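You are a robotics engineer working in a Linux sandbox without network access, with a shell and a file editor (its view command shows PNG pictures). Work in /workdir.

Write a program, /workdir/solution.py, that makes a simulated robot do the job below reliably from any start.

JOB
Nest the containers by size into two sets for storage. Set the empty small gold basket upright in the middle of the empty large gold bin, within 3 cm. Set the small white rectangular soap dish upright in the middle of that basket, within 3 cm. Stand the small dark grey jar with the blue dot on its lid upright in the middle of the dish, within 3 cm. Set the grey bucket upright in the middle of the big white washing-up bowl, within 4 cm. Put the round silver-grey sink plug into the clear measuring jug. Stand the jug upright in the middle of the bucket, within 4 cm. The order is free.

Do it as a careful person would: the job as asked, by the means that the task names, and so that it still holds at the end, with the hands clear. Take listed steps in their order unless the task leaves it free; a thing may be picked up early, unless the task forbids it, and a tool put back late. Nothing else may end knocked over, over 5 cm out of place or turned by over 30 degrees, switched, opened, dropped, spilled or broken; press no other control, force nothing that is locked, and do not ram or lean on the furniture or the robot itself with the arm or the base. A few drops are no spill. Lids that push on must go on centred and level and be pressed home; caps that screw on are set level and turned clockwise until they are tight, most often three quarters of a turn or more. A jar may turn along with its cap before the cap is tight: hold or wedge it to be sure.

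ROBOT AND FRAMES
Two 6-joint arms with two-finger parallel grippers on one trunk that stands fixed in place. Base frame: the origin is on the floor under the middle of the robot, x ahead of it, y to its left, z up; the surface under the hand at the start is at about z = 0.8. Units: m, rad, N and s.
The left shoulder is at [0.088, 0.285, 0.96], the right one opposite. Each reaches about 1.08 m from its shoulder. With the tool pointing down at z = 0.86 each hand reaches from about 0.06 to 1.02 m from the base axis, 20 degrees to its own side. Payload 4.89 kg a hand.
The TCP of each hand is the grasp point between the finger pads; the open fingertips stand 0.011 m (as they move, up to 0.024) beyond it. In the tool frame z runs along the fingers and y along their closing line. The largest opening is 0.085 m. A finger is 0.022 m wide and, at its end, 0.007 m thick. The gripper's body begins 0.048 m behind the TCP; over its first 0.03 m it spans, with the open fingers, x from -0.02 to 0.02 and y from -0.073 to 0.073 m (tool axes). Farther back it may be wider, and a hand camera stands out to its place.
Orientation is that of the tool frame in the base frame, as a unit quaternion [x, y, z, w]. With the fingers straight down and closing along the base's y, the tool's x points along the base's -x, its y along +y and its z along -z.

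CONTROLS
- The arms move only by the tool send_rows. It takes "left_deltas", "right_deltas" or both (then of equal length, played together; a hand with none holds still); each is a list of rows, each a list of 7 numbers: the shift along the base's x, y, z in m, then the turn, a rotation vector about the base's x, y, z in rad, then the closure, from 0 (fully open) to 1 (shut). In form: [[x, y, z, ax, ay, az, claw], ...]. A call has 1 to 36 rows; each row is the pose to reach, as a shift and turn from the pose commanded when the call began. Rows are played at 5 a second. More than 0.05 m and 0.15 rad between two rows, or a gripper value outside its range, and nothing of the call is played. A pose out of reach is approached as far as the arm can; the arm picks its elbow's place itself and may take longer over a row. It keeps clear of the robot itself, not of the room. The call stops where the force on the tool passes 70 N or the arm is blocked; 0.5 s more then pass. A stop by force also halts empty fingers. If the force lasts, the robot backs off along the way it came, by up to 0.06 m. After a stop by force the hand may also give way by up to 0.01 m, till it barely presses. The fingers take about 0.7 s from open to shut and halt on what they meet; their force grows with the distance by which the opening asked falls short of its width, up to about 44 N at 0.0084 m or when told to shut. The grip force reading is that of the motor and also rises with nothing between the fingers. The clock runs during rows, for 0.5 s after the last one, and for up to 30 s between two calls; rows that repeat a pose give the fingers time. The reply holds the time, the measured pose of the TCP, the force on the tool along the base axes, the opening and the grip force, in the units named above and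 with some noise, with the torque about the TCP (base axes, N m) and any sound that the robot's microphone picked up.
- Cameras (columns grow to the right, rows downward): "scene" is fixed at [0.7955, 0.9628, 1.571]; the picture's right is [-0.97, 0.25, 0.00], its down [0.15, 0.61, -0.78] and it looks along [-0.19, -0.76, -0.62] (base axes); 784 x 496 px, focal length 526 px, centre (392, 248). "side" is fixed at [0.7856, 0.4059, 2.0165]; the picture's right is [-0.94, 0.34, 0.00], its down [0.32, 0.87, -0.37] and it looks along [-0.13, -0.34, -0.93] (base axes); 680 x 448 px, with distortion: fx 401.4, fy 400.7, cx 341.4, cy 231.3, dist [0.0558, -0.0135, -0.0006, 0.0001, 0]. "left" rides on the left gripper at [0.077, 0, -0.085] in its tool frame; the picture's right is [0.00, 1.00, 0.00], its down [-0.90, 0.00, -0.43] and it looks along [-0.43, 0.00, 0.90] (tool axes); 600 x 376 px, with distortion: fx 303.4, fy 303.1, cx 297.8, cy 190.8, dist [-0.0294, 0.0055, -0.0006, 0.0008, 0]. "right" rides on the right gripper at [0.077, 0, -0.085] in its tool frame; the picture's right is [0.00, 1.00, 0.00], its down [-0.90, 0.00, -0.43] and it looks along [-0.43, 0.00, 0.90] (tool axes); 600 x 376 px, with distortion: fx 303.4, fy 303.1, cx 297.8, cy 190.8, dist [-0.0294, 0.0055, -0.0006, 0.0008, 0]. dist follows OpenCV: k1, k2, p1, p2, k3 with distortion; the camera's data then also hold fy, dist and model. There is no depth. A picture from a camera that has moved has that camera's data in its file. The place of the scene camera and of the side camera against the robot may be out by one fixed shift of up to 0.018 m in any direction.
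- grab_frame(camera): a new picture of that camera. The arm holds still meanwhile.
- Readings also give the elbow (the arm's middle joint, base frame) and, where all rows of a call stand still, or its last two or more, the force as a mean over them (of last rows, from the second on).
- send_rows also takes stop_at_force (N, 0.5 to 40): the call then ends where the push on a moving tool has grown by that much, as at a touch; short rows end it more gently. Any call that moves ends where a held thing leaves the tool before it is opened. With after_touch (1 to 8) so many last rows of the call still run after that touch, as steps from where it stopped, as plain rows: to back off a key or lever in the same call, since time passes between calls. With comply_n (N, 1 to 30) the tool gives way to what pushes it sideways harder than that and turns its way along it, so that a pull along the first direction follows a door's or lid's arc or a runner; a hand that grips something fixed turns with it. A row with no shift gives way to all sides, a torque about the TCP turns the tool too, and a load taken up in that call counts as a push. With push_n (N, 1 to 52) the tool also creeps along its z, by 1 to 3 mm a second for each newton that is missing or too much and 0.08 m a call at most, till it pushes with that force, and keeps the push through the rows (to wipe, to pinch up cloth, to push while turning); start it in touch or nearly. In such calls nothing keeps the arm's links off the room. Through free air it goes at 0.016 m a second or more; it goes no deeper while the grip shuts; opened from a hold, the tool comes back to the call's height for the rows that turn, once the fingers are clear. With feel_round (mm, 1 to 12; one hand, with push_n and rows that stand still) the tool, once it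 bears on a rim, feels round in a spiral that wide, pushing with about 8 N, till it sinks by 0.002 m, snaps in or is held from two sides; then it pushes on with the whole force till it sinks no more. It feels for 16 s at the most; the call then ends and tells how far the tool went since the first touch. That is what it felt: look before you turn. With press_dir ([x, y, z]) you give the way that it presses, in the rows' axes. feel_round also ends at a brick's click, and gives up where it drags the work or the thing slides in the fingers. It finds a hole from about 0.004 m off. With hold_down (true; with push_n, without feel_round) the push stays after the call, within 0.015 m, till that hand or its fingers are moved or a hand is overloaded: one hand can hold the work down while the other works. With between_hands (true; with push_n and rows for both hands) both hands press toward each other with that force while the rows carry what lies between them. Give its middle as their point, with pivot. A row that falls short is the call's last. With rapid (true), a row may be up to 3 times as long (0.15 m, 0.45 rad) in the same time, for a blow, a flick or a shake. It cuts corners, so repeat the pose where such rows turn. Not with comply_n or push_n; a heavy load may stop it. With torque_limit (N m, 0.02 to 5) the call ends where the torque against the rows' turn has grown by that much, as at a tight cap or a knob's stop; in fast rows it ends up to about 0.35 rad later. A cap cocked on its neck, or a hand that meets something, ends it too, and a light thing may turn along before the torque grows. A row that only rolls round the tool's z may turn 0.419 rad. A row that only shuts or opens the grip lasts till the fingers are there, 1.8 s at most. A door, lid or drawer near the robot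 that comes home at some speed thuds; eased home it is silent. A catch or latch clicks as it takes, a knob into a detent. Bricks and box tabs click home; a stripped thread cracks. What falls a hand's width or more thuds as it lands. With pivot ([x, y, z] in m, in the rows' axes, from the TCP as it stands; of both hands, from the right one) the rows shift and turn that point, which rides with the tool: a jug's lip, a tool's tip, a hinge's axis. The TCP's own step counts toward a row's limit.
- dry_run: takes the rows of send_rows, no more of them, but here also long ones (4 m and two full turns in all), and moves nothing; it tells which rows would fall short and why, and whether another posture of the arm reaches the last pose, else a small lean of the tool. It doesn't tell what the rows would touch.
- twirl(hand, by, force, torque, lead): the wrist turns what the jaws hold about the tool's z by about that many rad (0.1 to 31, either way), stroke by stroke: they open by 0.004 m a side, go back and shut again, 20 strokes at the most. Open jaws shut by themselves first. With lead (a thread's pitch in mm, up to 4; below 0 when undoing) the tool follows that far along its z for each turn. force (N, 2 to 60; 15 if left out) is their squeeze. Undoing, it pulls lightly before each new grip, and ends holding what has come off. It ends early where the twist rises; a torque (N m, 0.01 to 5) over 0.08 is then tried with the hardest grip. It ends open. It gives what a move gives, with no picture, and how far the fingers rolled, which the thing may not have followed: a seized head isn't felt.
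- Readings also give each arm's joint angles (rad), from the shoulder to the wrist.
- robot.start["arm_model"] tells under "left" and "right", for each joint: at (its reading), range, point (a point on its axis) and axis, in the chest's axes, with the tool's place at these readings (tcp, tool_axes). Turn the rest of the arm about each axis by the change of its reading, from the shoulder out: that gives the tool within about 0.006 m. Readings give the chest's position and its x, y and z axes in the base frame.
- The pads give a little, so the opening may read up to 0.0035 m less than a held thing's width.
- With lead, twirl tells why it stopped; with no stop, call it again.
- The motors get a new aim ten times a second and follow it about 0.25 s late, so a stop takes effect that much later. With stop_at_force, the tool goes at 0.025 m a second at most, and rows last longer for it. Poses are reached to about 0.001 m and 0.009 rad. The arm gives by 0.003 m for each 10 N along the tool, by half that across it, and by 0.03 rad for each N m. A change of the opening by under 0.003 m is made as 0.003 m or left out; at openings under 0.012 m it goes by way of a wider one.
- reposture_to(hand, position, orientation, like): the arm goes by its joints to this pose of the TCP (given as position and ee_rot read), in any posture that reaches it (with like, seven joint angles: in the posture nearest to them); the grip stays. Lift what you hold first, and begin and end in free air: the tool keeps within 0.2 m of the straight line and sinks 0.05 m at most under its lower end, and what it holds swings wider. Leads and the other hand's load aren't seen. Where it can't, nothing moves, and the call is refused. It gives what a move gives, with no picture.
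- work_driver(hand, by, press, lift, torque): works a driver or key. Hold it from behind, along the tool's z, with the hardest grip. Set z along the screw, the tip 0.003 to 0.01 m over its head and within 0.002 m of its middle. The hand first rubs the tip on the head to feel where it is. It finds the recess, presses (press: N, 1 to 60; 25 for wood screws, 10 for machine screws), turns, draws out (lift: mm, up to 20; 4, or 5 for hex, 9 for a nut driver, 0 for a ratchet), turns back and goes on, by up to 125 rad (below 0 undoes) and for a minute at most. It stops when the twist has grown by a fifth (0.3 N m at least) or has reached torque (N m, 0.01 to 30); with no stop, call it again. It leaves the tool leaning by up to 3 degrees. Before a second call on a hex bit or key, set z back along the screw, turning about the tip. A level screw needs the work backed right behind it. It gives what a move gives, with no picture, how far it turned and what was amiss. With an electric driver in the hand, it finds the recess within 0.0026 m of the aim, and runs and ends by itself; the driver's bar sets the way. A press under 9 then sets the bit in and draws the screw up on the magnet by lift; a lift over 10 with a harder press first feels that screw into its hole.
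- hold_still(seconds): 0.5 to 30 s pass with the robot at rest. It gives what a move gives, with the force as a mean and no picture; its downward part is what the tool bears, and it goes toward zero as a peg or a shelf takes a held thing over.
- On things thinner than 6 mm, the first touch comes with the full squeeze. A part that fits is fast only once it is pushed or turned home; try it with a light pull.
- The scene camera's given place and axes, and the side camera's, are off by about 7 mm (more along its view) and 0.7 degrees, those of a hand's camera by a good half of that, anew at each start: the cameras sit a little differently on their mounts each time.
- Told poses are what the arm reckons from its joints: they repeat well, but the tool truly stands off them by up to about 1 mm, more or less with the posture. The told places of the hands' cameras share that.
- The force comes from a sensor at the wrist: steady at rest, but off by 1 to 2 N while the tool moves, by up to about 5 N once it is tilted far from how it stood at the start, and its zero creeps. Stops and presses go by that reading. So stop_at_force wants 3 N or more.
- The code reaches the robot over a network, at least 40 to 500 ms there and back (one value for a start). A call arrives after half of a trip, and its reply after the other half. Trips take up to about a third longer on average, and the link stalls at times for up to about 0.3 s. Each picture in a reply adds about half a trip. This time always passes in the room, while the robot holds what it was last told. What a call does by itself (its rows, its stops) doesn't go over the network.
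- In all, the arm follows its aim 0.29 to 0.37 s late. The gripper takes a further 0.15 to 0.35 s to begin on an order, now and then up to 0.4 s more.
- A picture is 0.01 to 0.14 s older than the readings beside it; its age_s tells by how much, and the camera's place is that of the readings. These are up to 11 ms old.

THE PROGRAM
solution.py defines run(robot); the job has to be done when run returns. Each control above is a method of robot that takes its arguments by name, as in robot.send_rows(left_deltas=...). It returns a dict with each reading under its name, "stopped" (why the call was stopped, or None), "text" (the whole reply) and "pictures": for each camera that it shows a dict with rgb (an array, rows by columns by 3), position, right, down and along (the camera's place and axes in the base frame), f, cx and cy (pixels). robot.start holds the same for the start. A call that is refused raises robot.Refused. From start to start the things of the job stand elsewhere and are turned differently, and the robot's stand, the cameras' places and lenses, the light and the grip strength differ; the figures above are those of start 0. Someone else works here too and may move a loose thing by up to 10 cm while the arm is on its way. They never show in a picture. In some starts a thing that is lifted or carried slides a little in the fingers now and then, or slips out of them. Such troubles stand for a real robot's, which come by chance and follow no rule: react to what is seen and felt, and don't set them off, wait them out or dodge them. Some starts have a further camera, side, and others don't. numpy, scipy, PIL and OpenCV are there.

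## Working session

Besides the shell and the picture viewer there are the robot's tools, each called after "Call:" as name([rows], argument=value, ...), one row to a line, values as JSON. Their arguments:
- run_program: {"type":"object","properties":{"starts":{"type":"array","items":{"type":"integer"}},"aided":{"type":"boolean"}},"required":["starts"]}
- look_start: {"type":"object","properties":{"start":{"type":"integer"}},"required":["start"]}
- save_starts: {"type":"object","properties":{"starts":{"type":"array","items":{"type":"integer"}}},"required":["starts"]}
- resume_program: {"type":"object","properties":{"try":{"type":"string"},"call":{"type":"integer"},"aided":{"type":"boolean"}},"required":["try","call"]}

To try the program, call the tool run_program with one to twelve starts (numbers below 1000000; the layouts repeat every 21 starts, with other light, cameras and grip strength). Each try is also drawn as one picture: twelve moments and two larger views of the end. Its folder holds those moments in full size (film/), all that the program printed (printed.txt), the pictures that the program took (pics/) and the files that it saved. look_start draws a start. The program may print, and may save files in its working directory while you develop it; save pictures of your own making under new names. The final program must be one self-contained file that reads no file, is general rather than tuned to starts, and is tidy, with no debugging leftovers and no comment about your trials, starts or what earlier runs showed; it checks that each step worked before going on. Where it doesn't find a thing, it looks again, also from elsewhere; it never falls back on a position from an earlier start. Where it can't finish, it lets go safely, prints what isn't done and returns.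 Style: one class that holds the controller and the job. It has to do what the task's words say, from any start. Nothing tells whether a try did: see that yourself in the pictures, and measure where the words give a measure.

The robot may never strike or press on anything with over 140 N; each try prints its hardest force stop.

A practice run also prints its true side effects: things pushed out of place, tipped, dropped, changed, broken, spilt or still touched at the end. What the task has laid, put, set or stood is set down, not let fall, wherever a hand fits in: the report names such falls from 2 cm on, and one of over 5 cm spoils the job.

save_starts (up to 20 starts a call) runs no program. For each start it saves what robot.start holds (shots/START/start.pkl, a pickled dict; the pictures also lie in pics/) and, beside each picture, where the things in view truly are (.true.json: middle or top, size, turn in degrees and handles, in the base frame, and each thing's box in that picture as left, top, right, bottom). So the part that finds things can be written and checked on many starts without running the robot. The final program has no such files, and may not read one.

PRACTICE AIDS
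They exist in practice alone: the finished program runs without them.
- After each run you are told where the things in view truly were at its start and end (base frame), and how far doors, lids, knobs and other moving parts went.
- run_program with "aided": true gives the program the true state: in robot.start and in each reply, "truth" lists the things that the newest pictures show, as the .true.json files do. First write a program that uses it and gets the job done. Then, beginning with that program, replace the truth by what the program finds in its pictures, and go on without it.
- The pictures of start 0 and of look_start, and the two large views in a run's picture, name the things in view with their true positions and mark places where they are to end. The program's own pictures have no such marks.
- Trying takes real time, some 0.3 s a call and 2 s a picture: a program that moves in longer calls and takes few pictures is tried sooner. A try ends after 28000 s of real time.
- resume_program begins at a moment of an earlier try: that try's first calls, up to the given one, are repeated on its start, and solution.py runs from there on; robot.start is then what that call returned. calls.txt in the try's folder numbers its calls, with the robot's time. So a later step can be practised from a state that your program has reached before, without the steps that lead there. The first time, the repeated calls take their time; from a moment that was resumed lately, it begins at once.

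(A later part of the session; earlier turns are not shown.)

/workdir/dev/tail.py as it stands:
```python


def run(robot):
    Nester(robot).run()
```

```bash
cd /workdir; ls; cd dev; ls; cat build.sh; wc -l part1.py vis1.py vis2.py vis3.py job.py aid.py tail.py; cat part1.py
```

```text
__pycache__
dev
pics
runs
shots
solution.py
start0
view
R0.pkl
R1.pkl
aid.py
base.py
build.sh
cal.pkl
cal2.pkl
calib.py
collect.py
common.py
core.py
ctl.py
data.py
geo.py
job.py
lib.py
meas.py
mont.py
part1.py
s0cal.pkl
t1.py
t2.py
t3.py
t4.py
t5.py
t6.py
t7.py
t8.py
t8s.py
t9.py
tail.py
tc.py
tp.py
vis1.py
vis2.py
vis3.py
cd /workdir/dev; cat part1.py vis1.py vis2.py vis3.py job.py > core.py; cat core.py ${1:-aid}.py > ../solution.py; python -m py_compile ../solution.py
   82 part1.py
  114 vis1.py
  113 vis2.py
   34 vis3.py
  442 job.py
   69 aid.py
    4 tail.py
  858 total
"""Nests the containers on the table into two sets.

A hand's pose is (x, y, z, yaw, lean, roll). At no lean and no roll the fingers point down and
close across the yaw heading, with the camera behind them; lean tips them toward that heading and
roll to its left. A thing's pose is (x, y, yaw).
"""
import cv2
import numpy as np
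from scipy.optimize import least_squares
from scipy.spatial.transform import Rotation

TABLE = 0.8
SIDE = {'left': 1, 'right': -1}
FULL_OPENING = 0.085
FINGERS_DOWN = Rotation.from_quat([0, 1, 0, 0])
CAMERA_ON_TOOL = np.array([0.077, 0.0, -0.085])
SIGHT_LEAN = 0.27       # angle from the fingers to the middle of the picture's unhidden part
WRIST_RANGE = 2.95


def wrap(angle):
    return (angle + np.pi) % (2 * np.pi) - np.pi


def unit(angle):
    return np.stack([np.cos(angle), np.sin(angle)], -1)


def turned(points, angle):
    """Points (..., 2 or 3) turned about the vertical."""
    out = np.array(points, float)
    c, s = np.cos(angle), np.sin(angle)
    out[..., :2] = out[..., :2] @ np.array([[c, s], [-s, c]])
    return out


def orientation(pose):
    pose = np.asarray(pose)
    return Rotation.from_euler('ZXY', pose[..., [3, 5, 4]] * [1, 1, -1]) * FINGERS_DOWN


def raised(pose, height):
    return np.r_[pose[:2], height, pose[3:]]


def arm_heading(hand, point):
    x, y = point[..., 0] - 0.06, point[..., 1] - 0.42 * SIDE[hand]
    return np.arctan2(y, x) + SIDE[hand] * np.arcsin(np.minimum(0.1271 / np.hypot(x, y), 1))


def arm_margins(hand, pose):
    """Reach to spare (m), outward and inward, and turn of the wrist to spare (rad) at a pose."""
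    axes = orientation(pose).as_matrix()
    wrist = pose[:3] - 0.2421 * axes[:, 2]
    outward = np.r_[unit(arm_heading(hand, wrist)), 0]
    link = np.cross(axes[:, 2], np.cross([0, 0, 1], outward))
    link /= np.linalg.norm(link)
    wrist = wrist - [0.06, 0.42 * SIDE[hand], 0.96]
    forearm_end = wrist - 0.1 * link
    return (0.817 - np.hypot(forearm_end @ outward, forearm_end[2]), wrist @ outward - 0.2,
            WRIST_RANGE - abs(np.arctan2(link @ axes[:, 1], -link @ axes[:, 0])))


def within_reach(hand, pose):
    """The pose, drawn in toward the arm's base as far as the arm needs."""
    pose = np.array(pose)
    while (spare := arm_margins(hand, pose)[0]) < 0.004:
        pose[:2] -= unit(arm_heading(hand, pose)) * (0.005 - spare)
    return pose


def hand_slices(opening):
    """The hand as a stack of boxes in the tool frame: their lower and upper corners."""
    tip = 0.024 - 0.013 * (opening / FULL_OPENING) ** 2
    back = np.r_[np.linspace(-tip, 0.083, 17), 0.1, 0.128, 0.25]
    middle = (back[1:] + back[:-1]) / 2
    half = np.interp(middle, [-tip, 0.012, 0.027, 0.068, 0.085, 0.1],
                     np.array([0.009, 0.014, 0.03, 0.063, 0.063, 0.042])
                     + opening * np.array([0.5, 0.5, 0.42, 0.14, 0.1, 0]))
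    thick = np.interp(middle, [0.012, 0.025, 0.06, 0.08], [0.012, 0.02, 0.02, 0.04])
    low, high = np.c_[-thick, -half, -back[1:]], np.c_[thick, half, -back[:-1]]
    return np.r_[low, [[-0.055, -0.022, -0.128]]], np.r_[high, [[0.107, 0.022, -0.083]]]
```

```bash
cd /workdir/dev; cat job.py
```

```text
# Smallest first. walls: (outline at the top, its share at the foot, height); floor: height of the
# floor inside; eye: height to look from.
THINGS = {
    'jar': dict(hand='left', eye=1.25, floor=0, walls=[(outline(0.029), 1, 0.075)]),
    'plug': dict(hand='right', eye=1.27, floor=0, walls=[(outline(0.034), 1, 0.027)]),
    'dish': dict(hand='left', eye=1.25, floor=0.005, walls=[(outline(0.063, 0.043, 0.012), 1, 0.02)]),
    'jug': dict(hand='right', eye=1.25, floor=0.007,
                walls=[(outline(0.06, spout=0.012), 1, 0.145), (outline(0.02, 0.011, 0.011, shift=0.082), 1, 0.132)]),
    'basket': dict(hand='left', eye=1.25, floor=0.003,
                   walls=[(outline(0.118, 0.089, 0.02), 0.885, 0.118), (outline(0.1225, 0.093, 0.025), 1, 0.118)]),
    'bucket': dict(hand='right', eye=1.38, floor=0.004, walls=[(outline(0.129), 0.735, 0.265), (outline(0.15), 1, 0.265)]),
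    'bin': dict(hand='left', eye=1.32, floor=0.003,
                walls=[(outline(0.16, 0.137, 0.025), 0.885, 0.158), (outline(0.166, 0.141, 0.03), 1, 0.158)]),
    'bowl': dict(hand='right', eye=1.34, floor=0.004,
                 walls=[(outline(0.161, 0.141, 0.063), 0.85, 0.15), (outline(0.18, 0.16, 0.08), 1, 0.15)])}

# The steps in their order. within: offset that counts as in the middle; openings: of the hand to
# take and to let go; widths: of a good hold; touch: force that ends the set-down; aside: shift of
# the thing away from the hand's side, to make room for the knuckles; sag: angle by which the thing
# droops in the hold; yaws: of the hand against the container, in degrees.
ANY_YAW = range(0, 360, 15)
STEPS = {
    'dish': dict(into='basket', within=0.018, openings=(0.03, 0.02), widths=(0.002, 0.012), touch=5, aside=0.004, sag=0, yaws=(90, 270)),
    'jar': dict(into='dish', within=0.02, openings=(0.085, 0.082), widths=(0.048, 0.07), touch=4.5, aside=0, sag=0, yaws=ANY_YAW),
    'plug': dict(into='jug', within=0.035, openings=(0.04, 0.029), widths=(0.012, 0.025), touch=4, aside=0, sag=0, yaws=(90, 270)),
    'bucket': dict(into='bowl', within=0.028, openings=(0.06, 0.045), widths=(0.002, 0.016), touch=7.5, aside=0, sag=0, yaws=ANY_YAW),
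    'jug': dict(into='bucket', within=0.027, openings=(0.035, 0.018), widths=(0.002, 0.012), touch=6, aside=0.016, sag=0, yaws=ANY_YAW),
    'basket': dict(into='bin', within=0.024, openings=(0.04, 0.022), widths=(0.002, 0.014), touch=7.5, aside=0.012, sag=0.19,
                   yaws=(-8, 0, 8, 172, 180, 188))}

# Views that cover the table: the spot to look at, the camera's height and slant, and the hand's yaw.
SURVEY = {
    'right': [((0.65, -0.45), 1.32, (0, 0), -1.6), ((0.52, -0.3), 1.38, (0, 0), 0), ((0.88, -0.22), 1.38, (-0.45, -0.1), 0.3),
              ((0.62, 0.0), 1.32, (0, -0.15), 1.6), ((0.85, -0.22), 1.36, (0, 0), 3.0)],
    'left': [((0.6, 0.25), 1.32, (0, 0), 1.4), ((0.45, 0.4), 1.38, (0, 0), 0), ((0.88, 0.2), 1.36, (-0.45, 0.1), -0.2),
             ((0.88, 0.22), 1.34, (0, 0), -2.8), ((0.5, 0.15), 1.32, (0, 0.2), -1.6)]}
WORK_AREA = (0.22, -0.72), (1.15, 0.68)
FOUND = 0.55            # least score of a thing that is there


def grasps(kind):
    """Ways to hold a thing: a cost, and the hand's pose in the thing's frame."""
    if kind in ('jar', 'plug'):
        yield from ((0, np.array([0, 0, 0.04, yaw, 0, 0])) for yaw in np.radians(ANY_YAW))
        return
    # A wall is pinched: cost, the wall's bearing and distance, shift along it, height, lean and roll.
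    pinches = {
        'dish': [(20 * abs(along), 90, 0.0405, along, 0.033, -0.14, 0) for along in (0, -0.02, 0.02)],
        'basket': [(10 * along - 3 * lean, 90, 0.089, along, 0.107, lean, 0) for along in (0, 0.02) for lean in (-0.44, -0.54, -0.66)],
        'jug': [(bearing / 150, bearing, 0.0585, 0, 0.136, lean, 0.07) for bearing in (40, 60, 90) for lean in (-0.17, -0.27)],
        # The bucket is held on the half that its bail leaves free.
        'bucket': [(abs(bearing - 125) / 100 + abs(lean), bearing, 0.129 + abs(lean) / 300, 0, 0.235 + abs(lean) / 60, lean,
                    0.15 + 0.22 * abs(lean)) for bearing in (107, 125, 143) for lean in (0, 0.3, 0.45, 0.6, -0.3, -0.6)]}
    for cost, bearing, distance, along, height, lean, roll in pinches[kind]:
        for normal in np.radians([bearing, -bearing]):
            for sense in (1, -1):
                yaw = normal + sense * np.pi / 2
                yield cost, np.r_[distance * unit(normal) + along * unit(yaw), height, yaw, lean, sense * roll]


def backed_off(pose):
    """The pose from which the fingers go straight in to the given one."""
    return np.r_[pose[:3] - orientation(pose).apply([0, 0, 0.075]), pose[3:]]


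def columns(points):
    """The points, and more under each of them down to the table."""
    stacked = np.concatenate([points - [0, 0, drop] for drop in np.arange(0, 0.3, 0.015)])
    return stacked[stacked[:, 2] > TABLE]


def clearance(pose, opening, points):
    """The distance from the hand to the nearest of the points, up to 0.05."""
    local = orientation(pose).inv().apply(points - pose[:3])
    local = local[np.all(np.abs(local - [0.026, 0, -0.113]) < [0.13, 0.125, 0.19], 1), None]
    low, high = hand_slices(opening)
    return np.linalg.norm(np.maximum(np.maximum(low - local, local - high), 0), axis=2).min(initial=0.05)


class Nester:
    """Controls the two arms and does the job."""

    def __init__(self, robot):
        self.robot = robot
        self.reading = robot.start
        self.pose = {hand: self.measured(hand) for hand in SIDE}
        self.opening = dict.fromkeys(SIDE, FULL_OPENING)
        self.mount = {}
        self.things = {}
        self.clutter = [np.zeros((0, 3))] * 2
        self.views = []
        self.hand = 'left'

    # Moving

    def measured(self, hand):
        turn = Rotation.from_quat(self.reading[hand + '_ee_rot']) * FINGERS_DOWN.inv()
        yaw, roll, pitch = turn.as_euler('ZXY')
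        return np.r_[self.reading[hand + '_position'], yaw, -pitch, roll]

    def play(self, poses, **options):
        """Sends the working hand through the poses. Tells whether it came to the last one."""
        hand = self.hand
        for first in range(0, len(poses), 36):
            part, start = np.array(poses[first:first + 36]), self.pose[hand]
            turns = (orientation(part) * orientation(start).inv()).as_rotvec()
            rows = np.c_[part[:, :3] - start[:3], turns, np.full(len(part), 1 - self.opening[hand] / FULL_OPENING)]
            self.reading = self.robot.send_rows(**{hand + '_deltas': rows.tolist()}, **options)
            now = self.measured(hand)
            miss = np.linalg.norm(now[:3] - part[-1, :3]) + 0.1 * (orientation(now) * orientation(part[-1]).inv()).magnitude()
            if self.reading['stopped'] or miss > 0.012:
                self.pose[hand] = now
                return False
            self.pose[hand] = part[-1]
        return True

    def move(self, *goals, step=0.042, **options):
        """Moves in straight lines with a soft start and end, turning the way that the wrist allows."""
        hand = self.hand
        corners = np.array([self.pose[hand], *(within_reach(hand, goal) for goal in goals)])
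        corners[:, 3] = wrap(corners[:, 3] - arm_heading(hand, corners))
        dense = np.concatenate([corners[:1]] + [np.linspace(a, b, 41)[1:] for a, b in zip(corners, corners[1:])])
        dense[:, 3] += arm_heading(hand, dense)
        dense[1:] = [within_reach(hand, pose) for pose in dense[1:]]
        change = np.diff(dense, axis=0)
        effort = np.maximum(np.linalg.norm(change[:, :3], axis=1), 0.34 * np.linalg.norm(change[:, 3:], axis=1)) / step
        along = np.r_[0, np.cumsum(effort + 1e-9)]
        count = int(np.ceil(along[-1])) + 2
        pace = np.minimum(np.minimum(np.arange(count) + 1, count - np.arange(count)), 3)
        marks = np.cumsum(pace) / pace.sum() * along[-1]
        return self.play(np.stack([np.interp(marks, along, column) for column in dense.T], 1), **options)

    def travel(self, goal):
        """Takes the empty hand to a pose, over whatever stands on the way."""
        now = self.pose[self.hand]
        height = max(self.highest(now, goal, 0.15) + 0.08, 1.04)
        return self.move(raised(now, max(height, now[2])), raised(goal, max(height, goal[2])), goal)

    def set_opening(self, opening):
        self.opening[self.hand] = opening
        self.play([self.pose[self.hand]] * 2)

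    def park(self):
        self.travel(np.array([0.42, 0.55 * SIDE[self.hand], 1.25, 0, 0, 0]))

    def use(self, hand):
        if hand != self.hand:
            self.park()
            self.hand = hand

    # What is known of the table

    def encloses(self, container, kind):
        order = list(THINGS)
        if not THINGS[container]['floor'] or order.index(container) <= order.index(kind):
            return False
        x, y, yaw = self.things[container]
        rim = turned(THINGS[container]['walls'][0][0], yaw) + [x, y]
        return cv2.pointPolygonTest(rim.astype(np.float32), tuple(self.things[kind][:2]), False) > 0

    def foot(self, kind):
        return TABLE + sum(THINGS[other]['floor'] for other in self.things if self.encloses(other, kind))

    def load(self, kind):
        """The thing and all that stands in it."""
        return [other for other in self.things if other == kind or self.encloses(kind, other)]

    def obstacles(self, leave_out=()):
        points = [columns(cloud) for cloud in self.clutter]
        for kind, (x, y, yaw) in self.things.items():
            foot = self.foot(kind)
            for rim, taper, height in THINGS[kind]['walls'] if kind not in leave_out else ():
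                for share in np.linspace(0, 1, int(height / 0.015) + 2):
                    ring = turned(rim[::2], yaw) * (taper + (1 - taper) * share) + [x, y]
                    points.append(np.c_[ring, np.full(len(ring), foot + height * share)])
        return np.concatenate(points)

    def highest(self, start, end, radius, leave_out=()):
        """The top of whatever stands within a radius of a way."""
        points, way = self.obstacles(leave_out), end[:2] - start[:2]
        share = np.clip((points[:, :2] - start[:2]) @ way / (way @ way + 1e-9), 0, 1)
        near = np.linalg.norm(points[:, :2] - start[:2] - np.outer(share, way), axis=1) < radius
        return points[near, 2].max(initial=TABLE)

    def offset(self, kind):
        """How far a thing stands from the middle of its container."""
        return np.linalg.norm(self.things[kind][:2] - self.things[STEPS[kind]['into']][:2])

    # Looking

    def snap(self):
        hand = self.hand
        picture = self.robot.grab_frame(camera=hand)['pictures'][hand]
        view = make_view(picture, self.measured(hand), max(self.reading[hand + '_width'], 0))
        return remounted(view, self.mount.get(hand, np.zeros(6)))

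    def view_pose(self, target, height, slant, yaw=None):
        """A pose from which the camera has the target in the middle of its view, or the nearest in reach."""
        hand, now = self.hand, self.pose[self.hand]
        camera = np.r_[target[:2] + np.multiply(slant, height - target[2]), height]
        wish = wrap(now[3] - arm_heading(hand, now) if yaw is None else yaw - arm_heading(hand, camera))
        for _ in range(40):
            sight = (target - camera) / np.linalg.norm(target - camera)
            for wrist in sorted(np.r_[wish, np.arange(-2.8, 2.81, 0.2)], key=lambda angle: abs(angle - wish)):
                heading = wrist + arm_heading(hand, camera)
                ahead, left, up = turned(sight, -heading)
                pose = np.array([0, 0, 0, heading, np.arcsin(ahead) - SIGHT_LEAN, np.arctan2(left, -up)])
                pose[:3] = camera - orientation(pose).apply(CAMERA_ON_TOOL)
                if min(arm_margins(hand, pose)) > 0.01:
                    return pose
            camera[:2] += 0.05 * ([0.55, 0.3 * SIDE[hand]] - camera[:2])
        return now

    def survey(self, kinds, shift=(0, 0)):
        """Looks the whole table over for these things. The first time, it also calibrates the cameras."""
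        views = []
        for hand, stops in SURVEY.items():
            self.use(hand)
            own = []
            for spot, height, slant, yaw in stops:
                self.travel(self.view_pose(np.r_[np.add(spot, shift), TABLE], height, slant, yaw))
                own.append(self.snap())
            if hand not in self.mount:
                self.mount[hand] = mount_error(own, *WORK_AREA)
                own = [remounted(view, self.mount[hand]) for view in own]
            views += own
        for kind in kinds:
            pose, score = search(kind, views, *WORK_AREA)[0]
            if score > FOUND - 0.1:
                self.things[kind] = pose

    def locate(self, kind, views):
        """Finds a thing near its last place. Tells whether the views agree on it, down to the last one."""
        pose, foot = self.things[kind], self.foot(kind)
        if match(kind, views, [pose], foot)[1].mean() < 0.4:
            return False
        found, score = refine(kind, views, pose, foot)
        if score < 0.8:
            found, score = search(kind, views, pose[:2] - 0.14, pose[:2] + 0.14, foot, 3)[0]
        if score < FOUND:
            return False
        self.things[kind] = found
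        if self.foot(kind) != foot:
            self.things[kind] = refine(kind, views, found, self.foot(kind))[0]
        last, seen = match(kind, views[-1:], [self.things[kind]], self.foot(kind))
        return last.item() > 0.5 * score * seen.item()

    def look(self, kind):
        """Finds a thing afresh, with its container if it stands in it and what else is round it."""
        wanted = [kind]
        for attempt in range(4):
            if attempt >= 2:
                self.survey(wanted, unit(2.0 * attempt) * 0.06)
            if kind not in self.things:
                continue
            self.use(THINGS[kind]['hand'])
            target = np.r_[self.things[kind][:2], TABLE + THINGS[kind]['walls'][0][2] / 2]
            eye = max(THINGS[other]['eye'] for other in self.things if other == kind or self.encloses(other, kind))
            back = arm_heading(self.hand, target) + np.pi + 0.4 * attempt
            self.views = []
            for slant in (0, 0), 0.25 * unit(back + 0.8), 0.25 * unit(back - 0.8):
                self.travel(self.view_pose(target, eye, slant))
                self.views.append(self.snap())
            seen = [other for other in reversed(THINGS) if other in self.things and self.locate(other, self.views)]
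            into = STEPS.get(kind, {}).get('into')
            wanted = [other for other in (kind, into) if other not in seen
                      and (other == kind or other in self.things and self.offset(kind) < 0.06)]
            if not wanted:
                self.note_clutter()
                return True
        return False

    def note_clutter(self):
        """Keeps, of the last two looks, the raised points that belong to none of the job's things."""
        points = raised_points(self.views)
        for kind, (x, y, yaw) in self.things.items():
            for rim, _, _ in THINGS[kind]['walls']:
                rim = (turned(rim, yaw) + [x, y]).astype(np.float32)
                points = points[np.array([cv2.pointPolygonTest(rim, tuple(point[:2]), True) < -0.02 for point in points], bool)]
        self.clutter = [self.clutter[1], points]

    def glance(self, kind):
        """Checks in one picture from where the hand is that a thing still stands where it did."""
        view, pose, foot = self.snap(), self.things[kind], self.foot(kind)
        near, near_score = refine(kind, [view], pose, foot)
        far, far_score = search(kind, [view], pose[:2] - 0.12, pose[:2] + 0.12, foot, 3)[0]
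        return near, near_score, far, far_score

    # Planning

    def hand_pose(self, kind, grasp):
        x, y, yaw = self.things[kind]
        return np.r_[turned(grasp[:3], yaw) + [x, y, self.foot(kind)], grasp[3] + yaw, grasp[4:]]

    def strain(self, pose, opening, obstacles):
        """A cost for a pose near the arm's limits or near obstacles; endless out of reach."""
        outward, inward, wrist = arm_margins(self.hand, pose)
        if min(outward - 0.004, inward, wrist) < 0:
            return np.inf
        crowding = max(1 - clearance(pose, opening, obstacles) / 0.025, 0)
        return 20 * max(0.025 - outward, 0) + max(0.2 - wrist, 0) + 2 * crowding ** 2 + 8 * crowding ** 12

    def landing(self, kind, grasp):
        """The best pose for the hand to set the thing down from, with its cost."""
        step = STEPS[kind]
        into = step['into']
        x, y, yaw = self.things[into]
        floor = self.foot(into) + THINGS[into]['floor']
        obstacles = self.obstacles(self.load(kind) + ['jug'] * (kind == 'plug'))
        grip = grasp[:2] * (1 - step['aside'] / max(np.linalg.norm(grasp[:2]), 0.01))
        start = self.hand_pose(kind, grasp)
        options = []
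        for heading in yaw + np.radians(step['yaws']):
            pose = np.r_[turned(grip, heading - grasp[3]) + [x, y], floor + grasp[2], heading, grasp[4:]]
            if kind == 'plug':
                # The knuckles do not fit into the jug; they come deepest along its spout.
                pose[:3] += np.r_[-0.004 * unit(yaw), 0.04]
            turn = wrap(heading - arm_heading(self.hand, pose)) - wrap(start[3] - arm_heading(self.hand, start))
            options.append((self.strain(pose, step['openings'][1], obstacles) + 0.08 * abs(turn), pose))
        return min(options, key=lambda option: option[0])

    def choose_grasp(self, kind, failed):
        """The best grasp for both ends of the way, shunning hand poses that met something."""
        obstacles, options = self.obstacles([kind]), []
        for cost, grasp in grasps(kind):
            pose = self.hand_pose(kind, grasp)
            cost += self.strain(pose, STEPS[kind]['openings'][0], obstacles)
            cost += 0.02 * abs(wrap(pose[3] - arm_heading(self.hand, pose)))
            cost += sum(np.linalg.norm(pose[:3] - other[:3]) < 0.015 and abs(wrap(pose[3] - other[3])) < 0.5 for other in failed)
            options.append((cost, grasp))
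        best_cost, best = np.inf, None
        for cost, grasp in sorted(options, key=lambda option: option[0]):
            if cost >= best_cost:
                break
            cost += self.landing(kind, grasp)[0]
            if cost < best_cost:
                best_cost, best = cost, grasp
        return best

    # Handling

    def holds(self, kind):
        least, most = STEPS[kind]['widths']
        return least < self.reading[self.hand + '_width'] < most

    def follow(self, kind, grasp, load):
        """Takes the thing, and its load with it, to stand where the hand has brought it."""
        hand, before = self.pose[self.hand], self.things[kind]
        yaw = hand[3] - grasp[3]
        middle = hand[:2] - turned(grasp[:2], yaw)
        for other in load:
            pose = self.things[other]
            self.things[other] = np.r_[middle + turned(pose[:2] - before[:2], yaw - before[2]), pose[2] + yaw - before[2]]

    def let_go(self, opening):
        self.set_opening(opening)
        self.move(backed_off(self.pose[self.hand]), step=0.015)

    def take(self, kind, grasp, failed):
        """Shuts the fingers on the thing. Tells whether they hold it."""
        opening = STEPS[kind]['openings'][0]
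        self.set_opening(opening)
        if not self.travel(backed_off(self.hand_pose(kind, grasp))):
            return False
        near, near_score, far, far_score = self.glance(kind)
        if near_score < 0.3 or far_score > near_score + 0.25:
            return False
        self.things[kind] = refine(kind, self.views, self.things[kind], self.foot(kind))[0] if kind == 'bucket' else near
        pose = self.hand_pose(kind, grasp)
        if self.move(backed_off(pose), pose, step=0.005, stop_at_force=5):
            self.set_opening(0)
            self.glance(kind)
            if self.holds(kind):
                return True
        failed.append(pose)
        self.let_go(opening)
        return False

    def bring(self, kind, grasp, goal, load):
        """Carries the thing over whatever is on the way to above the goal."""
        now = self.pose[self.hand]
        middles = [pose[:2] - turned(grasp[:2], pose[3] - grasp[3]) for pose in (now, goal)]
        radius = max(np.linalg.norm(rim, axis=1).max() for rim, _, _ in THINGS[kind]['walls'])
        height = max(self.highest(*middles, radius + 0.03, load), TABLE + 0.12) + 0.03 + grasp[2]
        roll = grasp[5] - STEPS[kind]['sag'] * np.sign(turned(grasp[:2], -grasp[3])[1])
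        start, end = (np.r_[pose[:2], height, pose[3:5], roll] for pose in (now, goal))
        return (self.move(raised(start, min(now[2] + 0.03, height)), step=0.008) and self.holds(kind)
                and self.move(start, step=0.02) and self.holds(kind) and self.move(end, step=0.024) and self.holds(kind))

    def lower(self, kind, goal):
        """Lowers the thing till it touches. Tells whether that was at about the goal's height."""
        touch = STEPS[kind]['touch']
        if self.move(raised(goal, goal[2] + 0.03), step=0.005, stop_at_force=touch):
            self.move(raised(goal, goal[2] - 0.006), step=0.0022, stop_at_force=touch)
        return self.pose[self.hand][2] < goal[2] + 0.025

    def transfer(self, kind, grasp, failed):
        """One try at taking a thing to its container."""
        step, load = STEPS[kind], self.load(kind)
        if not self.take(kind, grasp, failed):
            return
        home = self.pose[self.hand]
        for _ in range(3):
            goal = self.landing(kind, grasp)[1]
            if not self.bring(kind, grasp, goal, load):
                break
            near, near_score, far, far_score = self.glance(step['into'])
            if far_score > max(near_score + 0.25, 0.5):
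                self.things[step['into']] = far
            elif self.lower(kind, goal):
                break
        else:
            if self.bring(kind, grasp, home, load):
                self.lower(kind, home)
        self.follow(kind, grasp, load)
        self.let_go(step['openings'][1])

    # The job

    def nest(self, kind):
        """Puts one thing into its container. Tells whether it was then seen in its place."""
        if not self.look(STEPS[kind]['into']):
            return False
        failed = []
        for tries_left in range(5, -1, -1):
            if not self.look(kind):
                return False
            if self.offset(kind) < STEPS[kind]['within']:
                return True
            grasp = self.choose_grasp(kind, failed) if tries_left else None
            if grasp is None:
                return False
            self.transfer(kind, grasp, failed)

    def run(self):
        self.survey(THINGS)
        undone = [kind for kind in STEPS if not self.nest(kind)]
        self.park()
        for kind in undone:
            print(f"Not done: the {kind} does not stand in the {STEPS[kind]['into']}.")
```

```bash
cd /workdir/dev; cat vis1.py vis2.py vis3.py
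```

```text
def project(view, points):
    local = (points - view['position']) @ view['axes'] @ view['lens'].T
    return local[..., :2] / np.maximum(local[..., 2:], 1e-3)


def on_plane(view, pixels, height):
    rays = np.c_[pixels, np.ones(len(pixels))] @ np.linalg.inv(view['lens']).T @ view['axes'].T
    return view['position'] + rays * ((height - view['position'][2]) / rays[:, 2:])


def plane_to_picture(view, low, cell, height):
    """The homography from a map of a level plane (rows along x, columns along y) to the picture."""
    return view['lens'] @ view['axes'].T @ np.column_stack([[0, cell, 0], [cell, 0, 0], np.r_[low, height] - view['position']])


def warp(image, homography, shape):
    return cv2.warpPerspective(image, homography, (shape[1], shape[0]), flags=cv2.INTER_LINEAR | cv2.WARP_INVERSE_MAP)


def blur(image, width):
    return cv2.GaussianBlur(image, (0, 0), width)


def level_gradient(view, image):
    """The picture's gradient, pointed the way that it would run on a level plane."""
    du, dv = (cv2.Sobel(image, cv2.CV_32F, k, 1 - k) / 8 for k in (1, 0))
    v, u = np.indices(image.shape)
    normal = np.dstack([du, dv, -du * u - dv * v]) @ (view['lens'] @ view['axes'].T)[:, :2]
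    return (normal * (np.hypot(du, dv) / (np.linalg.norm(normal, axis=2) + 1e-9))[..., None]).astype(np.float32)


def make_view(picture, pose, opening):
    """An undistorted picture with its camera, the part that the fingers leave free and its cues."""
    lens = np.array([[picture['f'], 0, picture['cx']], [0, picture.get('fy', picture['f']), picture['cy']], [0, 0, 1]])
    view = {'lens': lens, 'position': np.array(picture['position']),
            'axes': np.column_stack([picture['right'], picture['down'], picture['along']])}
    shape = picture['rgb'].shape[:2]
    maps = cv2.initUndistortRectifyMap(lens, np.array(picture.get('dist', np.zeros(5)), float), None, lens, shape[::-1], cv2.CV_32F)
    tone = cv2.remap(np.log(picture['rgb'].astype(np.float32) + 16), *maps, cv2.INTER_CUBIC, borderMode=cv2.BORDER_REPLICATE)
    free = np.ones(shape, np.uint8)
    for low, high in zip(*hand_slices(opening)):
        for side in (1, -1) if high[2] > -0.06 else ():
            box = [[x, side * y, z] for x in (low[0], high[0]) for y in (opening / 2, high[1]) for z in (low[2], high[2])]
            cv2.fillConvexPoly(free, cv2.convexHull(project(view, orientation(pose).apply(box) + pose[:3]).astype(np.int32)), 0)
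    view['free'] = cv2.erode(free, np.ones((15, 15))).astype(np.float32)
    view['tone'] = tone.mean(2)
    view['coolness'] = tone[..., 2] - tone[..., 0]
    light = level_gradient(view, blur(view['tone'], 0.7))
    cool = level_gradient(view, blur(view['coolness'], 1.0))
    light_power, cool_power = (np.sum(g * g, 2, keepdims=True) for g in (light, cool))
    line = sum(np.dstack([g[..., 0] ** 2 - g[..., 1] ** 2, 2 * g[..., 0] * g[..., 1]]) for g in (light, cool))
    line /= light_power + cool_power + 0.02 ** 2
    cues = {'lighter': light / np.sqrt(light_power + 0.03 ** 2), 'cooler': cool / np.sqrt(cool_power + 0.025 ** 2),
            'line': blur(line, 0.8) - blur(line, 5), 'busy': light_power / (light_power + 0.04 ** 2)}
    view['cues'] = {name: cue * view['free'][..., None] for name, cue in cues.items()}
    return view


def remounted(view, error):
    """The view with its camera shifted and turned on its mount by the six given figures."""
    return {**view, 'position': view['position'] + view['axes'] @ error[:3],
            'axes': view['axes'] @ Rotation.from_rotvec(error[3:]).as_matrix()}


def table_matches(views, low, high):
    """Spots of the table seen in two views: the views' numbers, both pixels and a weight matrix."""
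    cell, half, search = 0.0015, 14, 14
    shape = (np.subtract(high, low) / cell).astype(int)
    maps, usable = [], []
    for view in views:
        homography = plane_to_picture(view, low, cell, TABLE)
        tone = warp(view['tone'], homography, shape)
        maps.append(np.clip(blur(tone, 0.8) - blur(tone, 3), -0.06, 0.06))
        usable.append(cv2.erode(warp(view['free'], homography, shape), np.ones((2 * half + 1,) * 2)) > 0.99)
    matches, far = [], half + search
    for first in range(len(views)):
        for second in range(first):
            for i, j in np.argwhere((usable[first] & usable[second])[far:-far:half, far:-far:half]) * half + far:
                fit = cv2.matchTemplate(maps[second][i - far:i + far + 1, j - far:j + far + 1],
                                        maps[first][i - half:i + half + 1, j - half:j + half + 1], cv2.TM_CCOEFF_NORMED)
                a, b = np.unravel_index(fit.argmax(), fit.shape)
                if fit[a, b] < 0.7 or min(a, b) == 0 or max(a, b) == 2 * search:
                    continue
                peak = fit[a - 1:a + 2, b - 1:b + 2].astype(float)
                cross = (peak[0, 2] + peak[2, 0] - peak[0, 0] - peak[2, 2]) / 4
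                sharpness, axes = np.linalg.eigh([[2 * peak[1, 1] - peak[0, 1] - peak[2, 1], cross],
                                                  [cross, 2 * peak[1, 1] - peak[1, 0] - peak[1, 2]]])
                slope = np.array([peak[2, 1] - peak[0, 1], peak[1, 2] - peak[1, 0]]) / 2
                shift = axes @ (slope @ axes / np.maximum(sharpness, 0.02)) + [a - search, b - search]
                spot = np.r_[np.array([i, j]) * cell + low, TABLE]
                matches.append(np.r_[first, second, project(views[first], spot), project(views[second], spot + np.r_[shift * cell, 0]),
                                     (axes * np.clip(sharpness / 0.2, 0, 1)).ravel()])
    return np.reshape(matches, (-1, 10))


def mount_error(views, low, high):
    """How a hand camera sits off its told place: the error that makes its views of the table agree."""
    matches = table_matches(views, low, high)

    def misfit(error):
        spots = np.zeros((2, len(matches), 3))
        for number, view in enumerate(views):
            for end in (0, 1):
                rows = matches[:, end] == number
                spots[end, rows] = on_plane(remounted(view, error), matches[rows, 2 + 2 * end:4 + 2 * end], TABLE)
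        gaps = np.einsum('ni,nij->nj', (spots[0] - spots[1])[:, :2], matches[:, 6:].reshape(-1, 2, 2))
        return np.r_[gaps.ravel(), 0.05 * error[:3], 0.03 * error[3:]] * 1000

    error = np.zeros(6)
    for scale in (4, 1.5, 0.5):
        error = least_squares(misfit, error, loss='cauchy', f_scale=scale, x_scale=0.001).x
    return error


def outline(length, width=None, corner=None, spout=0.0, shift=0.0, spacing=0.003):
    """Points round a circle or a rounded rectangle (half sizes), with a spout toward -x, shifted along x."""
    width, corner = width or length, corner or length
    points = []
    for quarter in range(4):
        along, across = (length, width) if quarter % 2 == 0 else (width, length)
        straight = np.arange(corner - across + spacing / 2, across - corner, spacing)
        count = max(3, round(corner * np.pi / 2 / spacing))
        arc = [along - corner, across - corner] + corner * unit((np.arange(count) + 0.5) / count * np.pi / 2)
        points.append(turned(np.r_[np.c_[np.full(len(straight), along), straight], arc], quarter * np.pi / 2))
    points = np.concatenate(points)
    off_spout = np.abs(np.arctan2(points[:, 1], -points[:, 0]))
    return points * (1 + spout / length * np.exp(-(off_spout / 0.34) ** 1.5))[:, None] + [shift, 0]


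def cue_direction(cue, points):
    """What a cue reads along an outline that is there."""
    run = np.roll(points, -1, 0) - np.roll(points, 1, 0)
    inward = np.arctan2(run[:, 0], -run[:, 1])
    return np.ones((len(points), 1)) if cue == 'busy' else unit(inward * (2 if cue == 'line' else 1))


# How each thing looks: (cue, weight, height over its foot, outline). A clear match scores about 1.
LOOKS = {
    'basket': [('line', 0.9, 0.117, outline(0.1215, 0.092, 0.024)), ('cooler', -0.35, 0.116, outline(0.1185, 0.089, 0.021)),
               ('line', 0.7, 0.003, outline(0.1065, 0.0785, 0.012)), ('lighter', 0.4, 0.004, outline(0.106, 0.078, 0.012)),
               ('busy', -0.6, 0.003, outline(0.08, 0.055, 0.02))],
    'bin': [('line', 0.9, 0.157, outline(0.165, 0.14, 0.029)), ('cooler', -0.4, 0.157, outline(0.1635, 0.1385, 0.028)),
            ('line', 0.6, 0.003, outline(0.1395, 0.123, 0.012)), ('lighter', 0.35, 0.004, outline(0.1395, 0.123, 0.012)),
            ('busy', -0.6, 0.003, outline(0.08, 0.07, 0.02))],
    'dish': [('lighter', 0.3, 0.017, outline(0.063, 0.043, 0.012)), ('lighter', -0.3, 0.017, outline(0.0585, 0.0385, 0.008)),
             ('cooler', 0.35, 0.017, outline(0.0635, 0.0435, 0.012)), ('line', 0.6, 0.017, outline(0.063, 0.043, 0.012))],
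    'jar': [('line', 0.6, 0.075, outline(0.0285)), ('cooler', 0.2, 0.075, outline(0.029)), ('lighter', 0.2, 0.075, outline(0.013)),
            ('cooler', 0.25, 0.075, outline(0.014)), ('line', 0.4, 0.075, outline(0.0135))],
    'bowl': [('lighter', 0.35, 0.148, outline(0.179, 0.159, 0.08)), ('cooler', 0.35, 0.148, outline(0.179, 0.159, 0.08)),
             ('line', 0.7, 0.148, outline(0.179, 0.159, 0.08)), ('line', 0.7, 0.148, outline(0.1615, 0.1415, 0.063))],
    'bucket': [('cooler', 0.4, 0.263, outline(0.138, spout=0.008)), ('line', 1.1, 0.262, outline(0.1372, spout=0.008)),
               ('lighter', -0.3, 0.251, outline(0.1292, spout=0.006)), ('line', 0.9, 0.251, outline(0.1292, spout=0.006)),
               ('lighter', 0.35, 0.238, outline(0.009, 0.046, 0.005, shift=0.147))],
    'jug': [('line', 2.0, 0.145, outline(0.0575, spout=0.0125)), ('line', 0.8, 0.003, outline(0.049)),
            ('lighter', 0.2, 0.01, outline(0.047)), ('line', 0.3, 0.126, outline(0.005, 0.011, 0.005, shift=0.093)),
            ('line', 0.3, 0.04, outline(0.006, 0.011, 0.006, shift=0.093))],
    'plug': [('cooler', 0.45, 0.004, outline(0.034)), ('line', 0.7, 0.003, outline(0.034)), ('line', 0.7, 0.011, outline(0.027)),
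             ('line', 0.4, 0.021, outline(0.01))]}
TURNS = {'jar': [0], 'plug': [0], 'jug': range(0, 360, 15), 'bucket': range(0, 360, 8),
         'basket': range(0, 180, 5), 'bin': range(0, 180, 5), 'dish': range(0, 180, 6), 'bowl': range(0, 180, 5)}


def match(kind, views, poses, foot=TABLE):
    """For each view and each pose: how well the thing's outlines show, and the share of them in view."""
    score, seen = np.zeros((2, len(views), len(poses)))
    total = sum(abs(weight) for _, weight, _, _ in LOOKS[kind])
    for cue, weight, height, points in LOOKS[kind]:
        placed = np.array([turned(points, yaw) + [x, y] for x, y, yaw in poses])
        expected = np.array([cue_direction(cue, shape) for shape in placed])
        placed = np.dstack([placed, np.full(placed.shape[:2], foot + height)])
        for number, view in enumerate(views):
            pixels = np.clip(project(view, placed), -1e4, 1e4).astype(np.float32)
            found = cv2.remap(view['cues'][cue], pixels, None, cv2.INTER_LINEAR).reshape(expected.shape)
            score[number] += weight * np.sum(found * expected, 2).mean(1)
            seen[number] += abs(weight) / total * cv2.remap(view['free'], pixels, None, cv2.INTER_NEAREST).mean(1)
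    return score, seen


def refine(kind, views, pose, foot=TABLE):
    """The best match near a pose, and its score."""
    yaws = np.radians(TURNS[kind])
    moves = np.array([[x, y, spin] for x in (0, -1, 1) for y in (0, -1, 1) for spin in (0, -1, 1)[:len(yaws)]])
    step = np.array([0.003, 0.003, yaws[-1] / len(yaws) / 2])
    for _ in range(20):
        poses = pose + moves * step
        if 0.001 < step[0] < 0.002:
            poses = np.r_[poses, pose + np.outer(yaws[1:], [0, 0, 1])]
        score, seen = match(kind, views, poses, foot)
        best = score.sum(0).argmax()
        pose = poses[best]
        if best == 0:
            step /= 2
            if step[0] < 0.0003:
                break
    return pose, score[:, best].sum() / max(seen[:, best].sum(), 0.5 * len(views) ** 0.5)


def search(kind, views, low, high, foot=TABLE, count=4):
    """The likeliest poses of a thing with its middle in a region, with their scores, best first."""
    cell = 0.004
    radius = int(max(np.linalg.norm(points, axis=1).max() for *_, points in LOOKS[kind]) / cell) + 2
    shape = (np.subtract(high, low) / cell).astype(int) + 2 * radius + 1
    corner = np.array(low) - (radius + 0.25) * cell
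    fields = []
    for cue, _, height, _ in LOOKS[kind]:
        homographies = [plane_to_picture(view, corner, cell / 2, foot + height) for view in views]
        field = sum(warp(view['cues'][cue], h, 2 * shape) for view, h in zip(views, homographies))
        cover = sum(warp(view['free'], h, 2 * shape) for view, h in zip(views, homographies))
        field = np.atleast_3d(field) / (cover[..., None] + 0.5)
        fields.append(blur(cv2.resize(field, None, fx=0.5, fy=0.5, interpolation=cv2.INTER_AREA), 0.6))
    yaws = np.radians(TURNS[kind])
    scores = np.zeros((len(yaws), *(shape - 2 * radius)), np.float32)
    for score, yaw in zip(scores, yaws):
        for field, (cue, weight, _, points) in zip(fields, LOOKS[kind]):
            points = turned(points, yaw)
            expected = cue_direction(cue, points) * weight / len(points)
            template = np.zeros((2 * radius + 1, 2 * radius + 1, expected.shape[1]), np.float32)
            np.add.at(template, tuple(np.round(points / cell).astype(int).T + radius), expected)
            score += cv2.matchTemplate(field, template, cv2.TM_CCORR)
    found = []
    for _ in range(count):
        turn, i, j = np.unravel_index(scores.argmax(), scores.shape)
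        found.append(refine(kind, views, np.r_[np.array([i, j]) * cell + low, yaws[turn]], foot))
        scores[:, max(i - 4, 0):i + 5, max(j - 4, 0):j + 5] = -np.inf
    return sorted(found, key=lambda entry: -entry[1])


def raised_points(views):
    """Points that stand over the table, by a sweep of level planes through the first view."""
    shape = views[0]['tone'].shape
    grain = [np.clip(blur(view['tone'], 0.9) - blur(view['tone'], 4), -0.12, 0.12) * view['free'] for view in views]

    def likeness(number, height):
        back = np.linalg.inv(plane_to_picture(views[number], (0, 0), 1, height))
        own = grain[number]
        for view, image in zip(views, grain):
            if image is not own:
                other = warp(image, plane_to_picture(view, (0, 0), 1, height) @ back, shape)
                both, first, second = (cv2.blur(product, (11, 11)) for product in (own * other, own * own, other * other))
                yield both / np.sqrt((first + 0.005 ** 2) * (second + 0.005 ** 2))

    eye = views[0]['position'][2]
    best, level = np.zeros((2, *shape), np.float32)
    for height in eye - 1 / np.linspace(1 / (eye - TABLE + 0.01), 1 / max(eye - TABLE - 0.2, 0.14), 100):
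        alike = np.min(list(likeness(0, height)), 0)
        level[alike > best] = height
        best = np.maximum(best, alike)
    sure = (best > 0.62) & (level > TABLE + 0.025) & (np.abs(level - cv2.medianBlur(level, 5)) < 0.004)
    rows, columns = np.nonzero(cv2.blur(sure.astype(np.float32), (7, 7)) * sure > 0.6)
    points = on_plane(views[0], np.c_[columns, rows], level[rows, columns][:, None])
    for number, view in enumerate(views):
        # Nothing stands where a view sees through to the table or the floor.
        seen_through = np.max([alike for height in (0, TABLE, TABLE + 0.004) for alike in likeness(number, height)], 0) > 0.55
        seen_through = cv2.morphologyEx(seen_through.astype(np.uint8), cv2.MORPH_OPEN, np.ones((7, 7)))
        columns, rows = np.clip(project(view, points), 0, np.subtract(shape[::-1], 1)).astype(int).T
        points = points[seen_through[rows, columns] == 0]
    cells, counts = np.unique(np.round(points / 0.008), axis=0, return_counts=True)
    cells = cells[counts * (eye - cells[:, 2] * 0.008) ** 2 > 1] * 0.008
    return cells[np.sum(np.linalg.norm(cells - cells[:, None], axis=2) < 0.018, 1) > 4]
```

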